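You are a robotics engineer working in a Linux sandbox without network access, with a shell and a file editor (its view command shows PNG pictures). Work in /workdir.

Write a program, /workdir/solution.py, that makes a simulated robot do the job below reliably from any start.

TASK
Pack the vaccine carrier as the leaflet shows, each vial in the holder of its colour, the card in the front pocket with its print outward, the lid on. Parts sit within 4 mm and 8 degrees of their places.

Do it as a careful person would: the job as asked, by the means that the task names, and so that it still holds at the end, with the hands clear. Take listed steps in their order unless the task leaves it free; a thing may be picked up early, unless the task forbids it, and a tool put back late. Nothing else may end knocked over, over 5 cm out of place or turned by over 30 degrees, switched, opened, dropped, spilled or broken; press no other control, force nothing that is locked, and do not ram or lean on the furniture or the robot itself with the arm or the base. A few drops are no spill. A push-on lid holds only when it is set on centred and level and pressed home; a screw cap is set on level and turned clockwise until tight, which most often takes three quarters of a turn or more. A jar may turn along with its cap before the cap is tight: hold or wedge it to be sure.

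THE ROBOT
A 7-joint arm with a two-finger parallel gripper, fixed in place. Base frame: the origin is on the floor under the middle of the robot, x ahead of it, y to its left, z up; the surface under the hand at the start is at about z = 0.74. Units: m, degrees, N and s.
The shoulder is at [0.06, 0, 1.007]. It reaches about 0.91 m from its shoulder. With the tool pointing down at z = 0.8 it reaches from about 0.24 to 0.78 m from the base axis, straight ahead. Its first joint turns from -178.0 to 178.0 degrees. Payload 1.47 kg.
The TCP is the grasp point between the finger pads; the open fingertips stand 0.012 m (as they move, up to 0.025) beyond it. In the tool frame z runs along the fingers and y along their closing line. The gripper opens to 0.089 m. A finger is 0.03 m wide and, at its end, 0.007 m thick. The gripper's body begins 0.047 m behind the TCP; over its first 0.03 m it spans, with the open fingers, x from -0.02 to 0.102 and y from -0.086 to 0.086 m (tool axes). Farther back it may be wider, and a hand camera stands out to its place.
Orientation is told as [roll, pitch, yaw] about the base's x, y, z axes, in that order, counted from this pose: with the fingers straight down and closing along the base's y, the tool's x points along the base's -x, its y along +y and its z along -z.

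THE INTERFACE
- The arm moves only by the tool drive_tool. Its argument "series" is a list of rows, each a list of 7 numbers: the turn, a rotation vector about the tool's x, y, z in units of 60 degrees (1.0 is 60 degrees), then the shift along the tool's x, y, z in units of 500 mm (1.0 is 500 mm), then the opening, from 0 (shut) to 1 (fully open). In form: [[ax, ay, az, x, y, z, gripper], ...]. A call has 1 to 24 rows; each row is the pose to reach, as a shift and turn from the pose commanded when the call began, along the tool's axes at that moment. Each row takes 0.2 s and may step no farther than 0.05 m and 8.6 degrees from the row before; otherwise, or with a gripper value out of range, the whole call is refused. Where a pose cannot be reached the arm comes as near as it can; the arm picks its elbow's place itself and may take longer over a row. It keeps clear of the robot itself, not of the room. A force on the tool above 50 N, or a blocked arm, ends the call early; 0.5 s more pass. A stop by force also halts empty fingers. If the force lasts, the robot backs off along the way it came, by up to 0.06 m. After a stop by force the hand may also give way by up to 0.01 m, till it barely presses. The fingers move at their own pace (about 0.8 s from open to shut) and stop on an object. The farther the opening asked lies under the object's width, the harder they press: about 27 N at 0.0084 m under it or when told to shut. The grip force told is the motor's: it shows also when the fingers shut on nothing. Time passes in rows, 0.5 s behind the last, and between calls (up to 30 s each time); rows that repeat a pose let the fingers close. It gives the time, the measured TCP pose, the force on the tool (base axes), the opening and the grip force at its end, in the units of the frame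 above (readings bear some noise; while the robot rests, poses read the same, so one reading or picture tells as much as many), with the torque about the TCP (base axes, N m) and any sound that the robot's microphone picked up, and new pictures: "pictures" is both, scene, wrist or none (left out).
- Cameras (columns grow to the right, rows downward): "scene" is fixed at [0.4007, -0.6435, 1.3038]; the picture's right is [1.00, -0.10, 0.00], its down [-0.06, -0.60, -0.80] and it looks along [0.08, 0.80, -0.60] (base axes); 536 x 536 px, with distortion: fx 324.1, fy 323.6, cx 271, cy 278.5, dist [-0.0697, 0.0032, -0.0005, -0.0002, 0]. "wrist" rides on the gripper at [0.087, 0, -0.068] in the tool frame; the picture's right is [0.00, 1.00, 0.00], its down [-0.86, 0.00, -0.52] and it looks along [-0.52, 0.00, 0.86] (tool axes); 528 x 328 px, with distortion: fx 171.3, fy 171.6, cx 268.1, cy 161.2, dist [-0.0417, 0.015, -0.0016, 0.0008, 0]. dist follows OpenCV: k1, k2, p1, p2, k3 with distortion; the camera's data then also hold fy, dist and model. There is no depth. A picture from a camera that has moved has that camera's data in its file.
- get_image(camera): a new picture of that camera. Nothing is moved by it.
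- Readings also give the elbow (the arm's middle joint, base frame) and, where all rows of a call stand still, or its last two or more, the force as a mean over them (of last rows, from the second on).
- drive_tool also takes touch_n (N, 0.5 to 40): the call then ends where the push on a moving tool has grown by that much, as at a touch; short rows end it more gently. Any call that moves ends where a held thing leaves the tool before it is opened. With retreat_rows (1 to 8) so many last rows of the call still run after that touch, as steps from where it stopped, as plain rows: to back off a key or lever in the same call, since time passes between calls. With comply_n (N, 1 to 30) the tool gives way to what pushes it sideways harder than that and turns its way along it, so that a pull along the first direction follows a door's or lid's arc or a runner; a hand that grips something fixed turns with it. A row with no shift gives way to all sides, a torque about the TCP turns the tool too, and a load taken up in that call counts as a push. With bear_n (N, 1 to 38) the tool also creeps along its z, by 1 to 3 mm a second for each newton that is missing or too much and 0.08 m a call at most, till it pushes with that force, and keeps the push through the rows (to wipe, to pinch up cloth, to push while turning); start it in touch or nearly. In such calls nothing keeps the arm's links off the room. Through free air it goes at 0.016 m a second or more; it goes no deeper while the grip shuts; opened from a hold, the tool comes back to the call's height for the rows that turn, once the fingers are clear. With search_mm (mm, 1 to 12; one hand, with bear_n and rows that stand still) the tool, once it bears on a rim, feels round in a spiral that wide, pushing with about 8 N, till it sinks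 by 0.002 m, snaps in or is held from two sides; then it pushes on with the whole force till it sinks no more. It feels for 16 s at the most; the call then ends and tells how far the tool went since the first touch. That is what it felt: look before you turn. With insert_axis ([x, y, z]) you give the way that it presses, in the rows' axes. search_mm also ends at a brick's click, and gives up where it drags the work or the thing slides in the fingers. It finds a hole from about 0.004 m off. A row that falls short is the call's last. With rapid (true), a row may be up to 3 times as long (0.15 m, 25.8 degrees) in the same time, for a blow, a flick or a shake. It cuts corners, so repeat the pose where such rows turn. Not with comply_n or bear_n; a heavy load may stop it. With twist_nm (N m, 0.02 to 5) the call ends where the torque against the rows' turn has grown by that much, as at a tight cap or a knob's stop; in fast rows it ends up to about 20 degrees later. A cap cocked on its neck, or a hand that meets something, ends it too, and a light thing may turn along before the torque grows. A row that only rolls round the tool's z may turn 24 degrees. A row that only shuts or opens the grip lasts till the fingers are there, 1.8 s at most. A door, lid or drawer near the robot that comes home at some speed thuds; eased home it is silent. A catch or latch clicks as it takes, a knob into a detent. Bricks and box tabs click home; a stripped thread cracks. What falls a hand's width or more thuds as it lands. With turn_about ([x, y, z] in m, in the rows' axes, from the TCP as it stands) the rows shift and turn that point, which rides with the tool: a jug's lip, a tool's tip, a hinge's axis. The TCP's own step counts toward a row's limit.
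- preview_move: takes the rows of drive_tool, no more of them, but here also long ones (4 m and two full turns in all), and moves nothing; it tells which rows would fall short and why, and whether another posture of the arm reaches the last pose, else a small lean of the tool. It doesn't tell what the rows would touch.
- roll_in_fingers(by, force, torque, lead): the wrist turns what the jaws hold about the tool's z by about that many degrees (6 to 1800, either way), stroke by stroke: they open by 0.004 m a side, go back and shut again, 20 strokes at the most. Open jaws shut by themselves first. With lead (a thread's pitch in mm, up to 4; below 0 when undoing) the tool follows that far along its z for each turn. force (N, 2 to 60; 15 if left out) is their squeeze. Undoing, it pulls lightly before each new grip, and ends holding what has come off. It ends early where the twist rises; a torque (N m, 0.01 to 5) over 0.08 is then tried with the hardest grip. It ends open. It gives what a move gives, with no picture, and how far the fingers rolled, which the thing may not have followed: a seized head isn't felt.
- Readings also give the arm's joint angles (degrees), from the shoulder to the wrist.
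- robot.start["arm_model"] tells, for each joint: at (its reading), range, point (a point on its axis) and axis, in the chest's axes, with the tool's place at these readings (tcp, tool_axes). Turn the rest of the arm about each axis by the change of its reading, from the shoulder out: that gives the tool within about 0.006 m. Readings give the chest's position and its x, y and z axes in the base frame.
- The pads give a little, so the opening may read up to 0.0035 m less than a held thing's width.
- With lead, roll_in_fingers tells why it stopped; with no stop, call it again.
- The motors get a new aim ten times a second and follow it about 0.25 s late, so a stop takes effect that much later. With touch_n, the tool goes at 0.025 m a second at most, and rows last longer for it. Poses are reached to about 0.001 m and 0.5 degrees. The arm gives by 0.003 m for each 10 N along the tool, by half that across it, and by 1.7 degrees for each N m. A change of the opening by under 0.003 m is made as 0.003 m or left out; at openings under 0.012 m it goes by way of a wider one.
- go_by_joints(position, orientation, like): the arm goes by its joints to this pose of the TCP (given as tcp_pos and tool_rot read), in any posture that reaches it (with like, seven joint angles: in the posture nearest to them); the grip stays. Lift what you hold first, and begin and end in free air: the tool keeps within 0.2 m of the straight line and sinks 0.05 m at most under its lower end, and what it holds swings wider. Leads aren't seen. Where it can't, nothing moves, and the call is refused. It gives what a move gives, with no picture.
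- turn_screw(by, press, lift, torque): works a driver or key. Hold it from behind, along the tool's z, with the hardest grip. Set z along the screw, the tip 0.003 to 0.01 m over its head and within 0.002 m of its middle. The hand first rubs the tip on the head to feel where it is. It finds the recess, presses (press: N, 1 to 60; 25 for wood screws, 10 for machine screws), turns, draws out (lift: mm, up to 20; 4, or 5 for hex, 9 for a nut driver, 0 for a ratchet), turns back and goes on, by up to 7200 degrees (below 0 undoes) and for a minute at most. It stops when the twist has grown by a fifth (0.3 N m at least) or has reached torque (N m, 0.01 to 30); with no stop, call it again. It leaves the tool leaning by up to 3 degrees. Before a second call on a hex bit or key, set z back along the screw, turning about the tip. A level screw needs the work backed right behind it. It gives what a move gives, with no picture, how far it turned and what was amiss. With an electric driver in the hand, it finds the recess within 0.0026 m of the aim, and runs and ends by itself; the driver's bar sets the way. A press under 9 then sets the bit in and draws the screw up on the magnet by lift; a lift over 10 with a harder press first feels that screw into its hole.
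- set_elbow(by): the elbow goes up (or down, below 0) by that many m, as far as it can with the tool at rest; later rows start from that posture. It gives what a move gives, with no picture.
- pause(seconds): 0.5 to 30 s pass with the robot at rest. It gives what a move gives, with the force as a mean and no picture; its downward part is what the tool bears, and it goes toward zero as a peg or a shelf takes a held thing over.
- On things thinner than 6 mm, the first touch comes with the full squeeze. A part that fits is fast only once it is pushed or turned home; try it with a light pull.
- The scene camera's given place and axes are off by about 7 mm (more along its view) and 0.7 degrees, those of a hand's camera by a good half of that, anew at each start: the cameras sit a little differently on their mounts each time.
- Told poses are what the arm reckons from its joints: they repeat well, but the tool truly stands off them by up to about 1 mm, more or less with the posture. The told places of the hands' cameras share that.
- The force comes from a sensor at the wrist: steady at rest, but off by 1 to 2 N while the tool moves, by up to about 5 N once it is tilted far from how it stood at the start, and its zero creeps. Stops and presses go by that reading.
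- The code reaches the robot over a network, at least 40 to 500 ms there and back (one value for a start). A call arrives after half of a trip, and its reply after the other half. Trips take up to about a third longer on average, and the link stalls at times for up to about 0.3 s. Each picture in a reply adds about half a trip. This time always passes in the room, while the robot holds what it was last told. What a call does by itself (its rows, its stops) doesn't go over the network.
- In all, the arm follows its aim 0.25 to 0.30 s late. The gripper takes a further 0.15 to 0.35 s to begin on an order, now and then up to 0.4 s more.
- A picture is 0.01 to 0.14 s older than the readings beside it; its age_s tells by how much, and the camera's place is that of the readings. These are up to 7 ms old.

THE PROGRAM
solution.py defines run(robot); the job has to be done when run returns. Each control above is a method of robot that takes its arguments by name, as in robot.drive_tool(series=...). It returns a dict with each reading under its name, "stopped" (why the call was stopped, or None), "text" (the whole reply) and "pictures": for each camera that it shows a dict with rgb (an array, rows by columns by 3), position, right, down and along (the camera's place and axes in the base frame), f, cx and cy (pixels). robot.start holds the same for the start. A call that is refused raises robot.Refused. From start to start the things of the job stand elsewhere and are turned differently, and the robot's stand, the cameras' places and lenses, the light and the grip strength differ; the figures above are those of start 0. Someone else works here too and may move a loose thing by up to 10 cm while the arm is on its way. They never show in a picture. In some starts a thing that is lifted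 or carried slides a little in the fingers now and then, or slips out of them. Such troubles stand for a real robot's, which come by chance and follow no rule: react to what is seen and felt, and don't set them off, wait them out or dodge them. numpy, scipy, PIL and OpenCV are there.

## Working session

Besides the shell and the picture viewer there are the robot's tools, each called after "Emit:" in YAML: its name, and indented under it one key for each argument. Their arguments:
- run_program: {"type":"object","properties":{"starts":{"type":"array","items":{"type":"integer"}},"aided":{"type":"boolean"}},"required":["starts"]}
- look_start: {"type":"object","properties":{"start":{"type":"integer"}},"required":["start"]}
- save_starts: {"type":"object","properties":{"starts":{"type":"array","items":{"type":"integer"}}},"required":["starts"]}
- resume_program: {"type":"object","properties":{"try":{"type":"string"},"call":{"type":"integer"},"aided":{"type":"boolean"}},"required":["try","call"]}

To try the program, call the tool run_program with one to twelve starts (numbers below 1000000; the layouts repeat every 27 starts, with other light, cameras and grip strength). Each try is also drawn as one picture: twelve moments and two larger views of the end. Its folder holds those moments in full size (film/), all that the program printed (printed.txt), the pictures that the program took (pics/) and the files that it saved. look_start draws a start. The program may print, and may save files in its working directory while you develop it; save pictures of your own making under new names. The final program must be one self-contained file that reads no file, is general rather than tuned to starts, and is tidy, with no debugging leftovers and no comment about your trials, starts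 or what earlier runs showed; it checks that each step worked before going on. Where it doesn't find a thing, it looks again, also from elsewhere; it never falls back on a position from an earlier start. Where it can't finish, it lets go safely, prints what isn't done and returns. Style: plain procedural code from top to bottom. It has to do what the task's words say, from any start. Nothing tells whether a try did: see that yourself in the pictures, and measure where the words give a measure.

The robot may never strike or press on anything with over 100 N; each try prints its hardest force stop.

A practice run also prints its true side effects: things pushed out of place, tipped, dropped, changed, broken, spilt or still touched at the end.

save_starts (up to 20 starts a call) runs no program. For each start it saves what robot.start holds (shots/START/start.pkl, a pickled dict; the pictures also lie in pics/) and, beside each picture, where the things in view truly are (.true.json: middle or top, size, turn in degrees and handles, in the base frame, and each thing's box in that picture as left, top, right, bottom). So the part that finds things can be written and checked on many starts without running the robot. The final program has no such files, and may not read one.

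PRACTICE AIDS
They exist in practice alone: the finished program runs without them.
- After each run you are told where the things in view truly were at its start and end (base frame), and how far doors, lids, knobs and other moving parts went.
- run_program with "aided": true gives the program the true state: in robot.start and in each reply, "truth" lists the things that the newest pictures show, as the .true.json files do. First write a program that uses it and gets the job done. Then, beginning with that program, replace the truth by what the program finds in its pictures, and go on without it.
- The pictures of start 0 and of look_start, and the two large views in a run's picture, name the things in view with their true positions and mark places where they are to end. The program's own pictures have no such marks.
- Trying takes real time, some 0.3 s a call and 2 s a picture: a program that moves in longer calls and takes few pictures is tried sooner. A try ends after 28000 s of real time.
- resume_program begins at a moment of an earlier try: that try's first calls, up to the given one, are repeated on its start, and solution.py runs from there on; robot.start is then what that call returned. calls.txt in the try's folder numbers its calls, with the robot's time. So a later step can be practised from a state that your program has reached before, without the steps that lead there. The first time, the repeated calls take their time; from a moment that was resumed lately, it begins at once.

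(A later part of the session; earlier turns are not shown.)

Emit:
run_program:
  starts: [20,110,115,22]
  aided: true

```text
start 20: the program ran to its end; ended at 661 s after 305 calls; force stops 0; side effects: none; picture: runs/025_start20/film.png
truly, at the start (base frame, m): vaccine carrier middle [0.675, 0.156, 0.814], turned -91.0 degrees; coolant pack middle [0.572, -0.085, 0.799], turned -90.0 degrees; coolant pack middle [0.634, -0.085, 0.799], turned -90.0 degrees; coolant pack middle [0.696, -0.085, 0.799], turned -90.0 degrees; coolant pack middle [0.758, -0.085, 0.799], turned -90.0 degrees; green vial holder middle [0.585, 0.544, 0.758], turned -88.0 degrees; green-capped vial middle [0.528, 0.595, 0.767], turned -118.0 degrees; green-capped vial middle [0.531, 0.484, 0.767], turned -93.0 degrees; green-capped vial middle [0.532, 0.447, 0.767], turned -68.0 degrees; green-capped vial middle [0.535, 0.373, 0.767], turned -43.0 degrees; orange vial holder middle [0.589, 0.388, 0.758], turned -88.0 degrees; orange-capped vial middle [0.529, 0.558, 0.767], turned -118.0 degrees; orange-capped vial middle [0.53, 0.521, 0.767], turned -93.0 degrees; orange-capped vial middle [0.534, 0.41, 0.767], turned -68.0 degrees; orange-capped vial middle [0.536, 0.336, 0.767], turned -43.0 degrees; carrier thermometer middle [0.508, -0.114, 0.765], turned -97.0 degrees
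truly, at the end (base frame, m): vaccine carrier middle [0.675, 0.156, 0.814], turned -91.0 degrees; coolant pack middle [0.572, -0.085, 0.799], turned -90.0 degrees; coolant pack middle [0.634, -0.085, 0.799], turned -90.0 degrees; coolant pack middle [0.696, -0.085, 0.799], turned -90.0 degrees; coolant pack middle [0.758, -0.085, 0.799], turned -90.0 degrees; green vial holder middle [0.585, 0.544, 0.758], turned -88.0 degrees; green-capped vial middle [0.528, 0.595, 0.767], turned -118.0 degrees; green-capped vial middle [0.531, 0.484, 0.767], turned -93.0 degrees; green-capped vial middle [0.532, 0.447, 0.767], turned -68.0 degrees; green-capped vial middle [0.535, 0.373, 0.767], turned -43.0 degrees; orange vial holder middle [0.589, 0.388, 0.758], turned -88.0 degrees; orange-capped vial middle [0.529, 0.558, 0.767], turned -118.0 degrees; orange-capped vial middle [0.53, 0.521, 0.767], turned -93.0 degrees; orange-capped vial middle [0.534, 0.41, 0.767], turned -68.0 degrees; orange-capped vial middle [0.536, 0.336, 0.767], turned -43.0 degrees; carrier thermometer middle [0.508, -0.114, 0.765], turned -97.0 degrees
True
END cpu 9 time 661.0 calls 300 pics 46

start 110: the program ran to its end; ended at 674 s after 293 calls; force stops 0; side effects: none; picture: runs/025_start110/film.png
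truly, at the start (base frame, m): vaccine carrier middle [0.524, 0.049, 0.814], turned -87.0 degrees; coolant pack middle [0.422, -0.185, 0.799], turned -90.0 degrees; coolant pack middle [0.484, -0.185, 0.799], turned -90.0 degrees; coolant pack middle [0.546, -0.185, 0.799], turned -90.0 degrees; coolant pack middle [0.608, -0.185, 0.799], turned -90.0 degrees; green vial holder middle [0.444, 0.436, 0.758], turned -92.0 degrees; green-capped vial middle [0.39, 0.49, 0.767], turned -122.0 degrees; green-capped vial middle [0.387, 0.379, 0.767], turned -97.0 degrees; green-capped vial middle [0.386, 0.342, 0.767], turned -72.0 degrees; green-capped vial middle [0.384, 0.268, 0.767], turned -47.0 degrees; orange vial holder middle [0.439, 0.281, 0.758], turned -92.0 degrees; orange-capped vial middle [0.389, 0.453, 0.767], turned -122.0 degrees; orange-capped vial middle [0.388, 0.416, 0.767], turned -97.0 degrees; orange-capped vial middle [0.385, 0.305, 0.767], turned -72.0 degrees; orange-capped vial middle [0.383, 0.231, 0.767], turned -47.0 degrees; carrier thermometer middle [0.412, -0.3, 0.769], turned 35.0 degrees
truly, at the end (base frame, m): vaccine carrier middle [0.524, 0.049, 0.814], turned -87.0 degrees; coolant pack middle [0.422, -0.185, 0.799], turned -90.0 degrees; coolant pack middle [0.484, -0.185, 0.799], turned -90.0 degrees; coolant pack middle [0.546, -0.185, 0.799], turned -90.0 degrees; coolant pack middle [0.608, -0.185, 0.799], turned -90.0 degrees; green vial holder middle [0.444, 0.436, 0.758], turned -92.0 degrees; green-capped vial middle [0.39, 0.49, 0.767], turned -122.0 degrees; green-capped vial middle [0.387, 0.379, 0.767], turned -97.0 degrees; green-capped vial middle [0.386, 0.342, 0.767], turned -72.0 degrees; green-capped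 vial middle [0.384, 0.268, 0.767], turned -47.0 degrees; orange vial holder middle [0.439, 0.281, 0.758], turned -92.0 degrees; orange-capped vial middle [0.389, 0.453, 0.767], turned -122.0 degrees; orange-capped vial middle [0.388, 0.416, 0.767], turned -97.0 degrees; orange-capped vial middle [0.385, 0.305, 0.767], turned -72.0 degrees; orange-capped vial middle [0.383, 0.231, 0.767], turned -47.0 degrees; carrier thermometer middle [0.412, -0.3, 0.769], turned 35.0 degrees
Setback: the cover slipped out of the fingers.
True
END cpu 9 time 672.2 calls 292 pics 47

start 115: the program ran to its end; ended at 629 s after 286 calls; force stops 0; side effects: none; picture: runs/025_start115/film.png
truly, at the start (base frame, m): vaccine carrier middle [0.524, 0.196, 0.814], turned -92.0 degrees; coolant pack middle [0.422, -0.035, 0.799], turned -90.0 degrees; coolant pack middle [0.484, -0.035, 0.799], turned -90.0 degrees; coolant pack middle [0.546, -0.035, 0.799], turned -90.0 degrees; coolant pack middle [0.608, -0.035, 0.799], turned -90.0 degrees; green vial holder middle [0.43, 0.598, 0.758], turned -87.0 degrees; green-capped vial middle [0.372, 0.647, 0.767], turned -117.0 degrees; green-capped vial middle [0.378, 0.536, 0.767], turned -92.0 degrees; green-capped vial middle [0.379, 0.499, 0.767], turned -67.0 degrees; green-capped vial middle [0.383, 0.425, 0.767], turned -42.0 degrees; orange vial holder middle [0.437, 0.442, 0.758], turned -87.0 degrees; orange-capped vial middle [0.374, 0.61, 0.767], turned -117.0 degrees; orange-capped vial middle [0.376, 0.573, 0.767], turned -92.0 degrees; orange-capped vial middle [0.381, 0.462, 0.767], turned -67.0 degrees; orange-capped vial middle [0.385, 0.388, 0.767], turned -42.0 degrees; carrier thermometer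 middle [0.472, -0.211, 0.769], turned -93.0 degrees
truly, at the end (base frame, m): vaccine carrier middle [0.524, 0.196, 0.814], turned -92.0 degrees; coolant pack middle [0.422, -0.035, 0.799], turned -90.0 degrees; coolant pack middle [0.484, -0.035, 0.799], turned -90.0 degrees; coolant pack middle [0.546, -0.035, 0.799], turned -90.0 degrees; coolant pack middle [0.608, -0.035, 0.799], turned -90.0 degrees; green vial holder middle [0.43, 0.598, 0.758], turned -87.0 degrees; green-capped vial middle [0.372, 0.647, 0.767], turned -117.0 degrees; green-capped vial middle [0.378, 0.536, 0.767], turned -92.0 degrees; green-capped vial middle [0.379, 0.499, 0.767], turned -67.0 degrees; green-capped vial middle [0.383, 0.425, 0.767], turned -42.0 degrees; orange vial holder middle [0.437, 0.442, 0.758], turned -87.0 degrees; orange-capped vial middle [0.374, 0.61, 0.767], turned -117.0 degrees; orange-capped vial middle [0.376, 0.573, 0.767], turned -92.0 degrees; orange-capped vial middle [0.381, 0.462, 0.767], turned -67.0 degrees; orange-capped vial middle [0.385, 0.388, 0.767], turned -42.0 degrees; carrier thermometer middle [0.472, -0.211, 0.769], turned -93.0 degrees
failed 0.935 the cover slipped out of the fingers
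failed 0.935 the cover slipped out of the fingers
Setback: the cover slipped out of the fingers.
True
END cpu 9 time 627.7 calls 281 pics 52

start 22: the program ran to its end; ended at 704 s after 288 calls; force stops 0; side effects: none; picture: runs/025_start22/film.png
truly, at the start (base frame, m): vaccine carrier middle [0.661, 0.054, 0.814], turned -91.0 degrees; coolant pack middle [0.522, -0.185, 0.799], turned -90.0 degrees; coolant pack middle [0.584, -0.185, 0.799], turned -90.0 degrees; coolant pack middle [0.646, -0.185, 0.799], turned -90.0 degrees; coolant pack middle [0.708, -0.185, 0.799], turned -90.0 degrees; green vial holder middle [0.541, 0.454, 0.758], turned -91.0 degrees; green-capped vial middle [0.486, 0.507, 0.767], turned -121.0 degrees; green-capped vial middle [0.484, 0.396, 0.767], turned -96.0 degrees; green-capped vial middle [0.484, 0.359, 0.767], turned -71.0 degrees; green-capped vial middle [0.482, 0.285, 0.767], turned -46.0 degrees; orange vial holder middle [0.538, 0.298, 0.758], turned -91.0 degrees; orange-capped vial middle [0.486, 0.47, 0.767], turned -121.0 degrees; orange-capped vial middle [0.485, 0.433, 0.767], turned -96.0 degrees; orange-capped vial middle [0.483, 0.322, 0.767], turned -71.0 degrees; orange-capped vial middle [0.482, 0.248, 0.767], turned -46.0 degrees; carrier thermometer middle [0.563, -0.305, 0.769], turned -90.0 degrees
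truly, at the end (base frame, m): vaccine carrier middle [0.661, 0.054, 0.814], turned -91.0 degrees; coolant pack middle [0.522, -0.185, 0.799], turned -90.0 degrees; coolant pack middle [0.584, -0.185, 0.799], turned -90.0 degrees; coolant pack middle [0.646, -0.185, 0.799], turned -90.0 degrees; coolant pack middle [0.708, -0.185, 0.799], turned -90.0 degrees; green vial holder middle [0.541, 0.454, 0.758], turned -91.0 degrees; green-capped vial middle [0.486, 0.507, 0.767], turned -121.0 degrees; green-capped vial middle [0.484, 0.396, 0.767], turned -96.0 degrees; green-capped vial middle [0.484, 0.359, 0.767], turned -71.0 degrees; green-capped vial middle [0.482, 0.285, 0.767], turned -46.0 degrees; orange vial holder middle [0.538, 0.298, 0.758], turned -91.0 degrees; orange-capped vial middle [0.486, 0.47, 0.767], turned -121.0 degrees; orange-capped vial middle [0.485, 0.433, 0.767], turned -96.0 degrees; orange-capped vial middle [0.483, 0.322, 0.767], turned -71.0 degrees; orange-capped vial middle [0.482, 0.248, 0.767], turned -46.0 degrees; carrier thermometer middle [0.563, -0.305, 0.769], turned -90.0 degrees
failed 0.935 the cover slipped out of the fingers
failed 0.935 the cover slipped out of the fingers
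Setback: the cover slipped out of the fingers.
True
END cpu 9 time 702.8 calls 284 pics 53
```

```bash
cd /workdir; ls; ls runs | tail -20; for s in 110 115 22 20; do echo == $s; tail -25 runs/025_start$s/dbg.txt | cut -c1-220; done
```

```text
P.pkl
base.py
build.sh
dev.py
exp1.py
exp2.py
exp3.py
exp4.py
exp5.py
exp6.py
geo.py
holds.py
m1.py
m2.py
m3.py
m4.py
m5.py
meas.py
montage.py
packs.pkl
pics
reach.py
runs
shots
show.py
sol_021.py
solution.py
src
src_bak_018
src_bak_022
src_v1
start0
stats.py
t1.py
t10.py
t11.py
t12.py
t13.py
t14.py
t15.py
t16.py
t17.py
t18.out
t18.py
t19.py
t2.py
t20.py
t21.py
t22.py
t23.py
t24.py
t25.py
t3.py
t4.py
t5.py
t6.py
t7.py
t8.py
t9.py
tail.py
v
vw.py
022_start20
022_start21
022_start22
022_start23
022_start24
022_start25
023_start11
023_start20
024_start108
024_start109
024_start110
024_start115
024_start119
024_start134
024_start20
024_start23
025_start110
025_start115
025_start20
025_start22
== 110
LOOK 42 put/line_up call 280 [0.525, 0.049, 0.942, 183.5, 9.7, 0.1] q [15, -5, -9, 130, -2, 46, 4]
  fit fit_held cover [42] (0.5284 0.0488 0.8936 y3.7 t1.5) e0.75 c1.00 n60 d [0.7, -0.5, -8.4] [-0.6, -1.5, 0.2]
  fit track_carrier carrier [42] (0.5277 0.0488 0.7407 y3.5 t0.0) e1.00 c1.00 n97 d [0.1, -0.3, 0.2] [0.0, 0.0, -0.0]
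  foam w 0.0499 gf 3.8
  foam w 0.0499 gf 4.5
  foam w 0.0499 gf 3.9
LOOK 43 put/line_up call 284 [0.524, 0.049, 0.951, 183.2, 7.9, -0.3] q [15, -5, -9, 127, -1, 50, 4]
  fit fit_held cover [43] (0.5267 0.0483 0.9010 y3.6 t0.9) e0.66 c0.88 n58 d [-0.0, -0.5, -0.7] [-0.3, 0.5, 0.1]
  fit track_carrier carrier [43] (0.5278 0.0490 0.7408 y3.5 t0.0) e1.00 c1.00 n96 d [0.1, 0.2, 0.1] [0.0, 0.0, 0.0]
  foam w 0.0499 gf 4.3
  foam w 0.0499 gf 3.8
  foam w 0.0499 gf 3.5
LOOK 44 set_opening/drive/drive/slipped call 288 [0.525, 0.049, 0.936, 183.3, 8.3, 0.1] q [15, -4, -9, 129, -2, 46, 4]
  fit fit_held cover [44] (0.5283 0.0491 0.8747 y3.4 t0.6) e0.63 c1.00 n67 d [0.5, 0.6, -12.1] [0.4, 0.7, -0.0]
PRINT Setback: the cover slipped out of the fingers.
LOOK 45 fallen_in/seated call 290 [0.525, 0.049, 0.936, 183.3, 8.3, 0.1] q [15, -4, -9, 129, -2, 46, 4]
  fit track_carrier carrier [45] (0.5277 0.0487 0.7409 y3.5 t0.0) e1.00 c1.00 n96 d [-0.1, -0.3, 0.1] [0.0, 0.0, -0.0]
  fit seated cover [45] (0.5267 0.0481 0.8409 y3.3 t0.2) e1.00 c1.00 n70 d [-1.0, -0.5, 0.0] [0.1, -0.2, -0.2]
SEATED cover True 
LOOK 46 seated call 291 [0.525, 0.049, 0.936, 183.3, 8.3, 0.1] q [15, -4, -9, 129, -2, 46, 4]
  fit track_carrier carrier [46] (0.5277 0.0487 0.7409 y3.5 t0.0) e1.00 c1.00 n96 d [0.0, -0.0, 0.1] [0.0, 0.0, 0.0]
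  fit seated cover [46] (0.5267 0.0481 0.8409 y3.3 t0.3) e1.00 c1.00 n70 d [-1.1, -0.5, -0.1] [0.2, -0.2, -0.2]
SEATED cover True 
PRINT True
END cpu 9 time 672.2 calls 292 pics 47
== 115
  fit refit cover [46, 47] (0.5720 -0.1955 0.7448 y178.7 t0.0) e0.85 c1.00 n150 d [-0.2, -0.2, 2.4] [0.0, 0.0, 0.0]
  drive 267 {'touch_n': 4} t 606.9 stop  err 0.0003 [0.5686, -0.1956, 0.7841] F [0.2, 0.5, -0.3] w 0.0736 
  foam w 0.0499 gf 3.2
PICKED cover 0.0499 3.2 [-0.2, 0.3, -0.5]
  foam w 0.0499 gf 3.4
  foam w 0.0499 gf 2.9
LOOK 48 put/line_up call 272 [0.524, 0.195, 0.942, 178.1, 9.9, 0.1] q [27, 2, -3, 122, -6, 48, 30]
  fit fit_held cover [48] (0.5289 0.1946 0.9021 y178.1 t0.1) e0.97 c1.00 n60 d [-1.7, 0.0, 0.7] [0.1, -0.1, -0.1]
  fit track_carrier carrier [48] (0.5278 0.1952 0.7400 y-1.9 t0.0) e1.00 c1.00 n89 d [0.1, 0.0, 0.1] [0.0, 0.0, -0.0]
  foam w 0.0499 gf 2.9
  foam w 0.0499 gf 3.0
  foam w 0.0499 gf 2.9
LOOK 49 set_opening/drive/drive/slipped call 276 [0.524, 0.195, 0.926, 178.1, 9.9, 0.1] q [27, 3, -3, 123, -6, 45, 30]
  fit fit_held cover [49] (0.5271 0.1946 0.8705 y178.0 t0.7) e0.52 c1.00 n65 d [0.4, 0.6, -15.1] [0.5, -0.5, -0.2]
PRINT Setback: the cover slipped out of the fingers.
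LOOK 50 fallen_in/seated call 279 [0.524, 0.195, 0.937, 178.1, 9.9, 0.1] q [27, 2, -3, 122, -6, 47, 30]
  fit track_carrier carrier [50] (0.5277 0.1951 0.7401 y-1.9 t0.0) e1.00 c1.00 n95 d [-0.1, -0.1, 0.1] [0.0, 0.0, 0.0]
  fit seated cover [50] (0.5271 0.1952 0.8399 y-1.9 t0.1) e1.00 c1.00 n71 d [-0.7, 0.1, -0.2] [-0.0, -0.1, 0.0]
SEATED cover True 
LOOK 51 seated call 280 [0.524, 0.195, 0.937, 178.1, 9.9, 0.1] q [27, 2, -3, 122, -6, 47, 30]
  fit track_carrier carrier [51] (0.5278 0.1951 0.7401 y-1.9 t0.0) e1.00 c1.00 n95 d [0.0, 0.0, 0.1] [0.0, 0.0, -0.0]
  fit seated cover [51] (0.5271 0.1953 0.8399 y-1.9 t0.1) e1.00 c1.00 n71 d [-0.7, 0.1, -0.3] [-0.0, -0.1, 0.0]
SEATED cover True 
PRINT True
END cpu 9 time 627.7 calls 281 pics 52
== 22
  fit refit cover [47, 48] (0.6719 -0.3443 0.7445 y-1.6 t0.0) e0.79 c1.00 n150 d [0.1, 0.1, 1.8] [0.0, 0.0, 0.0]
  drive 270 {'touch_n': 4} t 678.7 stop  err 0.0005 [0.6682, -0.3438, 0.7833] F [0.0, 0.4, -0.5] w 0.0732 
  foam w 0.0495 gf 3.1
PICKED cover 0.0495 3.1 [-0.1, 0.2, -0.7]
  foam w 0.0495 gf 3.1
  foam w 0.0495 gf 3.1
LOOK 49 put/line_up call 275 [0.66, 0.054, 0.942, 179.6, 9.7, 0.2] q [0, 20, 7, 98, -4, 52, 9]
  fit fit_held cover [49] (0.6654 0.0545 0.9016 y-0.8 t0.4) e0.81 c1.00 n58 d [1.1, 0.5, 0.3] [0.3, -0.2, -0.2]
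  fit track_carrier carrier [49] (0.6643 0.0543 0.7398 y-0.8 t0.0) e1.00 c1.00 n94 d [-0.1, 0.1, 0.1] [0.0, 0.0, 0.0]
  foam w 0.0495 gf 3.5
  foam w 0.0495 gf 4.0
  foam w 0.0495 gf 2.9
LOOK 50 set_opening/drive/drive/slipped call 279 [0.66, 0.054, 0.927, 179.6, 9.7, 0.1] q [0, 20, 6, 100, -4, 50, 9]
  fit fit_held cover [50] (0.6629 0.0538 0.8731 y-0.8 t1.7) e0.54 c1.00 n59 d [-0.8, -0.7, -13.3] [-0.5, 1.8, -0.2]
PRINT Setback: the cover slipped out of the fingers.
LOOK 51 fallen_in/seated call 282 [0.66, 0.054, 0.936, 179.6, 9.7, 0.1] q [0, 20, 6, 99, -4, 52, 9]
  fit track_carrier carrier [51] (0.6645 0.0544 0.7400 y-0.8 t0.0) e1.00 c1.00 n96 d [0.2, 0.2, 0.1] [0.0, 0.0, -0.0]
  fit seated cover [51] (0.6634 0.0552 0.8401 y-0.5 t0.2) e1.00 c1.00 n70 d [-1.1, 0.7, 0.1] [-0.2, 0.0, 0.3]
SEATED cover True 
LOOK 52 seated call 283 [0.66, 0.054, 0.936, 179.6, 9.7, 0.1] q [0, 20, 6, 99, -4, 52, 9]
  fit track_carrier carrier [52] (0.6644 0.0544 0.7401 y-0.8 t0.0) e1.00 c1.00 n96 d [-0.1, -0.0, 0.1] [0.0, 0.0, 0.0]
  fit seated cover [52] (0.6634 0.0551 0.8401 y-0.5 t0.3) e1.00 c1.00 n70 d [-1.0, 0.7, 0.0] [-0.3, 0.0, 0.4]
SEATED cover True 
PRINT True
END cpu 9 time 702.8 calls 284 pics 53
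== 20
  drive 283 {'touch_n': 4} t 632.0 stop  err 0.0006 [0.7144, -0.2481, 0.782] F [0.3, -0.6, 0.2] w 0.0731 
  foam w 0.05 gf 3.0
PICKED cover 0.05 3.0 [0.1, -0.3, 0.0]
  foam w 0.05 gf 3.2
  foam w 0.05 gf 3.6
LOOK 42 put/line_up call 288 [0.676, 0.156, 0.942, 178.3, 10.0, 0.1] q [-7, 29, 28, 88, -19, 57, 28]
  fit fit_held cover [42] (0.6792 0.1562 0.9017 y-2.0 t0.1) e0.78 c1.00 n59 d [0.3, 0.6, -0.3] [0.2, -0.1, -0.2]
  fit track_carrier carrier [42] (0.6788 0.1560 0.7393 y-1.5 t0.0) e1.00 c0.88 n90 d [-0.1, -0.1, 0.0] [0.0, 0.0, 0.0]
  foam w 0.05 gf 3.1
  foam w 0.05 gf 2.5
  foam w 0.05 gf 3.3
LOOK 43 set_opening/drive/drive/slipped call 292 [0.676, 0.156, 0.925, 178.3, 10.0, 0.1] q [-6, 30, 27, 90, -20, 55, 28]
  fit fit_held cover [43] (0.6803 0.1556 0.8707 y-2.0 t0.5) e0.65 c1.00 n60 d [1.3, -0.5, -14.3] [-0.4, -0.1, -0.3]
  foam w 0.0556 gf 0.1
LOOK 44 glide/drive/drive/slipped call 294 [0.676, 0.156, 0.895, 178.3, 10.0, 0.1] q [-6, 31, 26, 92, -21, 51, 29]
  fit fit_held cover [44] (0.6798 0.1543 0.8418 y-1.6 t2.1) e0.73 c1.00 n62 d [0.6, -1.4, -12.7] [-0.5, -2.1, 0.1]
  drive 295 {'touch_n': 3.5} t 655.9 stop  err 0.0072 [0.6759, 0.1558, 0.8947] F [0.4, -0.2, 0.8] w 0.0556 [-5.9, 31.3, 25.9, 92.2, -20.9, 51.1, 29.3]
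  foam w 0.0556 gf 0.1
LOWERED cover True (0, 0) depth 15.1 [0.4, -0.2, 0.8] (0.0006 -0.0003 0.1151 y-0.2 t0.1)
LOOK 45 seated call 299 [0.676, 0.156, 0.933, 178.8, 10.0, 0.1] q [-6, 29, 27, 89, -19, 56, 27]
  fit track_carrier carrier [45] (0.6788 0.1561 0.7393 y-1.6 t0.0) e1.00 c0.88 n98 d [0.1, 0.1, 0.0] [0.0, 0.0, -0.0]
  fit seated cover [45] (0.6795 0.1565 0.8393 y-1.7 t0.2) e1.00 c1.00 n70 d [0.6, 0.5, 0.0] [0.2, -0.1, -0.1]
SEATED cover True 
PRINT True
END cpu 9 time 661.0 calls 300 pics 46
```

```bash
cd /workdir; wc -l src/*; cat src/f_handle.py; cat exp6.py
```

```text
  293 src/a_models.py
  206 src/b_vision.py
  159 src/c_motion.py
  143 src/d_find.py
   88 src/e_plan.py
  213 src/f_handle.py
  120 src/z_run.py
 1222 total
# ---------------------------------------------------------------- picking

# The cover narrows as a whole with its tab. It is carried firmly, but set down at nearly its full width.
FOAM_CARRIED, FOAM_EASED = 0.82, 0.935


def refit(thing, views, shift=0.004, height=0.002):
    """Updates a standing thing's pose from the pictures. Tells whether it is still seen there."""
    result = measure(thing, views, shift, height)
    if merit(result) > 0.45:
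        thing['pose'] = result['pose']
    return merit(result) > 0.45


def lose(thing, why):
    forget(thing)
    raise RuntimeError(f"the {thing['kind']} {why}")


def sidestep(thing, distance):
    """The shift that lets the camera see a card's face rather than its edge."""
    return -distance * thing['pose'][:3, 0] * (thing['kind'] == 'card')


def fit_held(thing, view):
    """Fits a held thing to a picture. It may have slid down between the pads; the lid may also turn square to them."""
    kind, pose = thing['kind'], thing['pose']
    poses, squash, freedom = [pose], np.eye(4), (0.001, 0.0005, 0.004, 0.7, 3, 1.5)
    if kind == 'cover':
        squash -= (1 - STATE['opening'] / thing['grip']['width']) * np.diag(thing['grip']['tool'][:, 1] ** 2)
    if kind == 'lid':
        closing = STATE['tool'][:3, 1] @ pose[:3, :3]
        square = -np.degrees(np.arctan(closing[2] / closing[0]))
        poses += [pose @ frame(z=BAR, pitch=share * square) @ frame(z=-BAR) for share in (0.25, 0.5, 0.75, 1)]
        freedom = (0.003, 0.002, 0.004, 4, 5, 1.5)
    poses = [raised(pose, -slide) @ squash for slide in (0, 0.005, 0.01) for pose in poses]
    result = best_fit(kind, poses, [view], boxes_of(others(thing)), freedom, view['tool'] @ frame(z=0.015))
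    return dict(result, pose=result['pose'] @ inv(squash))


def twist_of(pack, view):
    """How far a held pack has turned on its round cap: its print, shading and edges all run along its length."""
    eye = camera_of(view)[:3, 3]
    ahead, _, above = apply(inv(pack['pose']), eye)
    slant = max(0, abs(ahead) - 0.015) / (above - 0.045)
    face = np.linspace((0.015, 0, 0.045), (0.015, 0, 0.086), int(68 * slant), endpoint=False)
    section = np.vstack([face, np.linspace((0.015, 0, 0.086), (-0.022, 0, 0.086), 62)]) * [np.sign(ahead), 1, 1]
    surface = section[:, None] + np.linspace((0, -0.057, 0), (0, 0.057, 0), 56)
    off_cap = (abs(surface[..., 1]) > 0.02) | (surface[..., 2] < 0.08)

    def streaks(twist):
        points = apply(pack['pose'] @ frame(yaw=twist), surface)
        shown = off_cap & ~hidden(eye, points.reshape(-1, 3), view['hand'], 0.003).reshape(off_cap.shape)
        shade = sample(view['rgb'], project(view, points)[0], cv2.INTER_CUBIC) @ RED
        return norm((np.clip(shade[2:] - shade[:-2], -4, 4) * shown[2:] * shown[:-2]).mean(1))

    return max(np.arange(-15, 15.1, 0.5), key=streaks)


def measure_hold(thing, view):
    """Notes how a held thing has slid or turned in the fingers. Tells whether it has, by enough to look again."""
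    if thing['kind'] == 'pack':
        pose, least = thing['pose'] @ frame(yaw=twist_of(thing, view)), 0
    else:
        result = fit_held(thing, view)
        pose, least = result['pose'] if merit(result) > 0.7 else thing['pose'], 0.002
    points = MODELS[thing['kind']]['edges'][:, POINT]
    change = abs(apply(pose, points) - apply(thing['pose'], points)).max()
    if change > least:
        thing['pose'], thing['hold'] = pose, inv(view['tool']) @ pose
    return change > 0.002


def pick(thing):
    """Looks at the thing from afar and from close by, grips it and lifts it clear."""
    grip = thing['grip']
    views = [watch(top_of(thing) + sidestep(thing, 0.10), 0.22, *coordinates(thing['pose'] @ grip['tool'])[3:])]
    review(views[0], top_of(thing))
    if not refit(thing, views):
        lose(thing, 'is not where it was')
    set_opening(approach_opening(grip))
    travel(frame(*sidestep(thing, 0.05)) @ backed(thing['pose'] @ grip['tool'], 0.035))
    views.append(look())
    if merit(measure(thing, views[1:])) < 0.35 or not refit(thing, views):
        lose(thing, 'is not where it was')
    glide(backed(thing['pose'] @ grip['tool'], 0.024))
    if glide(thing['pose'] @ grip['tool'], 0.003, touch_n=4):
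        lose(thing, 'cannot be reached: the fingers met something')
    foam = thing['kind'] == 'cover'
    width = set_opening(FOAM_CARRIED * grip['width'] if foam else grip['width'] - 0.012)
    if not foam and not -0.006 < width - grip['width'] < 0.003 + abs(grip['roll']) / 3000:
        set_opening(approach_opening(grip))
        lose(thing, 'is not between the fingers as it should be')
    hold = inv(STATE['tool']) @ thing['pose']
    pinch = apply(hold @ grip['tool'], [0, 0, tip_length(grip['width'])])
    thing.update(hold=frame(y=-pinch[1]) @ hold, origin=thing['pose'])
    STATE['held'] = thing
    rise(0.015)


# ---------------------------------------------------------------- placing

SHIFTS = ((0, 0), (0, 0), (0.0015, 0), (-0.0015, 0), (0, 0.0015), (0, -0.0015))
# How a part may lie when it has missed its seat, as shifts and turns about its middle.
MISSES = ((0, 0, 0), (0, 0, 0.009), (0.007, 0, 0, 0, -4), (-0.007, 0, 0, 0, 4), (0, 0.007, 0, 0, 0, 4), (0, -0.007, 0, 0, 0, -4))


def over(thing, place, height, shift=(0, 0)):
    """The tool pose that holds the thing over its seat, its underside at this height above the table."""
    seat = place['base']['pose'] @ frame(*shift) @ thing['grip']['seat']
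    return raised(seat, STATE['table'] + height - seat[2, 3]) @ inv(thing['hold'])


def line_up(thing, place):
    """Brings the held thing to just above its place, measuring the carrier and the hold on the way."""
    for height in (0.014 + 0.003 * abs(thing['grip']['roll']), 0.014, 0.014, 0.014):
        travel(over(thing, place, RIM + height))
        view = look()
        slid = family(thing) not in ('vial', 'card') and measure_hold(thing, view)
        if track_carrier(view) and not slid and height == 0.014:
            break
    glide(over(thing, place, RIM + 0.014), 0.02)
    if place['entry'] < RIM:
        glide(over(thing, place, place['entry'] + 0.014), 0.02)
    if family(thing) == 'vial':
        refit(place['base'], [look()], 0.001, 0.0003)


def lower(thing, place, shift):
    """Lowers the held thing by touch. Tells whether it came down to its seat."""
    floor = (place['base']['pose'] @ thing['grip']['seat'])[2, 3] - STATE['table']
    way = [(shift[0] + aside, height, 0.002) for aside, height in place['detour']]
    way += [(shift[0], floor + 0.008, 0.003), (shift[0], floor + (place['drop'] or -0.005), 0.001)]
    glide(over(thing, place, place['entry'] + 0.014, (way[0][0], shift[1])), 0.01)
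    if thing['kind'] == 'cover':
        set_opening(FOAM_EASED * thing['grip']['width'])
    for x, height, pace in way:
        if glide(over(thing, place, height, (x, shift[1])), pace, touch_n=3.5):
            break
    return thing['pose'][2, 3] - STATE['table'] - floor < np.clip(place['entry'] - floor - 0.003, 0.005, 0.016)


def let_go(thing, pose):
    STATE['held'] = None
    thing['pose'] = pose
    set_opening(release_opening(thing['grip']))
    glide(backed(STATE['tool'], 0.025), 0.01)
    rise()


def put(thing, place):
    """Sets the held thing in its place; where it catches on an edge, it is tried a little to the side."""
    for shift in SHIFTS:
        line_up(thing, place)
        if lower(thing, place, shift):
            return let_go(thing, place['base']['pose'] @ place['pose'])
        glide(raised(STATE['tool'], 0.012), 0.01)
    raise RuntimeError(f"the {thing['kind']} does not go into its place")


def put_back(thing):
    """Sets the held thing down, by touch, where it was taken from."""
    for x, y in SHIFTS:
        tool = thing['origin'] @ frame(x / 2, y / 2) @ inv(thing['hold'])
        travel(overhead(tool))
        if not glide(raised(tool, 0.01), 0.004, touch_n=4):
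            glide(raised(tool, -0.008), 0.001, touch_n=3)
        if STATE['tool'][2, 3] < tool[2, 3] + 0.01:
            break
    let_go(thing, thing['origin'])


def seated(thing, place):
    """Tells whether the pictures show the thing in its place. A thing seen beside it keeps the pose that it is seen in."""
    kind, views = thing['kind'], []
    for turn in None, -80, 80:
        thing['pose'] = place['base']['pose'] @ place['pose']
        if turn or kind == 'card':
            point = top_of(thing) + sidestep(thing, 0.12)
            views.append(watch(point, 0.17, outward(point) + (turn or 100), 10))
        else:
            views.append(look())
        if not track_carrier(views[-1]):
            views = [look()]
        wanted = place['base']['pose'] @ place['pose']
        middle = wanted @ frame(z=height_of(thing) / 2)
        poses = [middle @ frame(*miss) @ inv(middle) @ wanted for miss in MISSES]
        freedom = (0.003, 0.003, 0.002, 1.5, 1.5, 2 if MODELS[kind]['period'] else 0)
        result = best_fit(kind, poses, views, boxes_of(others(thing)), freedom, middle)
        error = inv(middle) @ result['pose'] @ inv(wanted) @ middle
        clear = merit(result) > (0.75 if kind == 'cover' and turn is None else 0.5)
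        if clear and abs(error[:3, 3]).max() < 0.004 and max(tilt_of(error), abs(yaw_of(error))) < 7:
            thing['pose'] = wanted
            if family(thing) == 'holder':
                refit(thing, views, 0.002, 0.0003)
            return True
    thing['pose'] = result['pose']
    if merit(result) < 0.45:
        forget(thing)
    return False


def press(lid):
    """Pushes the lid home with the shut fingers on the middle of its handle."""
    set_opening(0)
    tool = lid['pose'] @ grasp(0, (0, 0, height_of(lid)), 270, 0)['tool']
    travel(raised(tool, 0.012))
    if not glide(raised(tool, -0.008), 0.001, touch_n=3):
        raise RuntimeError("the lid's handle is not under the fingers")
    drive([STATE['tool']] * 15, bear_n=36, comply_n=3)
    drive([raised(STATE['tool'], 0.005 * row) for row in range(1, 11)])


def experiment(robot):
    global FOAM_CARRIED
    begin(robot);persist(find_carrier);persist(survey)
    kind,place=leaflet_steps()[-3];pl=dict(place,base=STATE['carrier'])
    d0=robot.drive_tool
    class R:
        def __getattr__(s,n): return getattr(robot,n)
        def drive_tool(s,**k):
            r=d0(**k)
            if r['stopped'] and 'left' in r['stopped']: dbg('LEFT',r['width'],r['gripper_force'],r['tcp_pos'])
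            return r
    STATE['robot']=R()
    for k in range(10):
        FOAM_CARRIED=(.82,.935)[k%2]
        try:
            free_hand();dbg('TRY',FOAM_CARRIED);t=next_part(kind,pl);pick(t)
            travel(over(t,pl,RIM+.014));travel(overhead(t['origin']@inv(t['hold'])));measure_hold(t,look());put_back(t)
        except RuntimeError as e: print('failed',FOAM_CARRIED,e)
    FOAM_CARRIED=.82
    print(persist(pack,kind,place))
```

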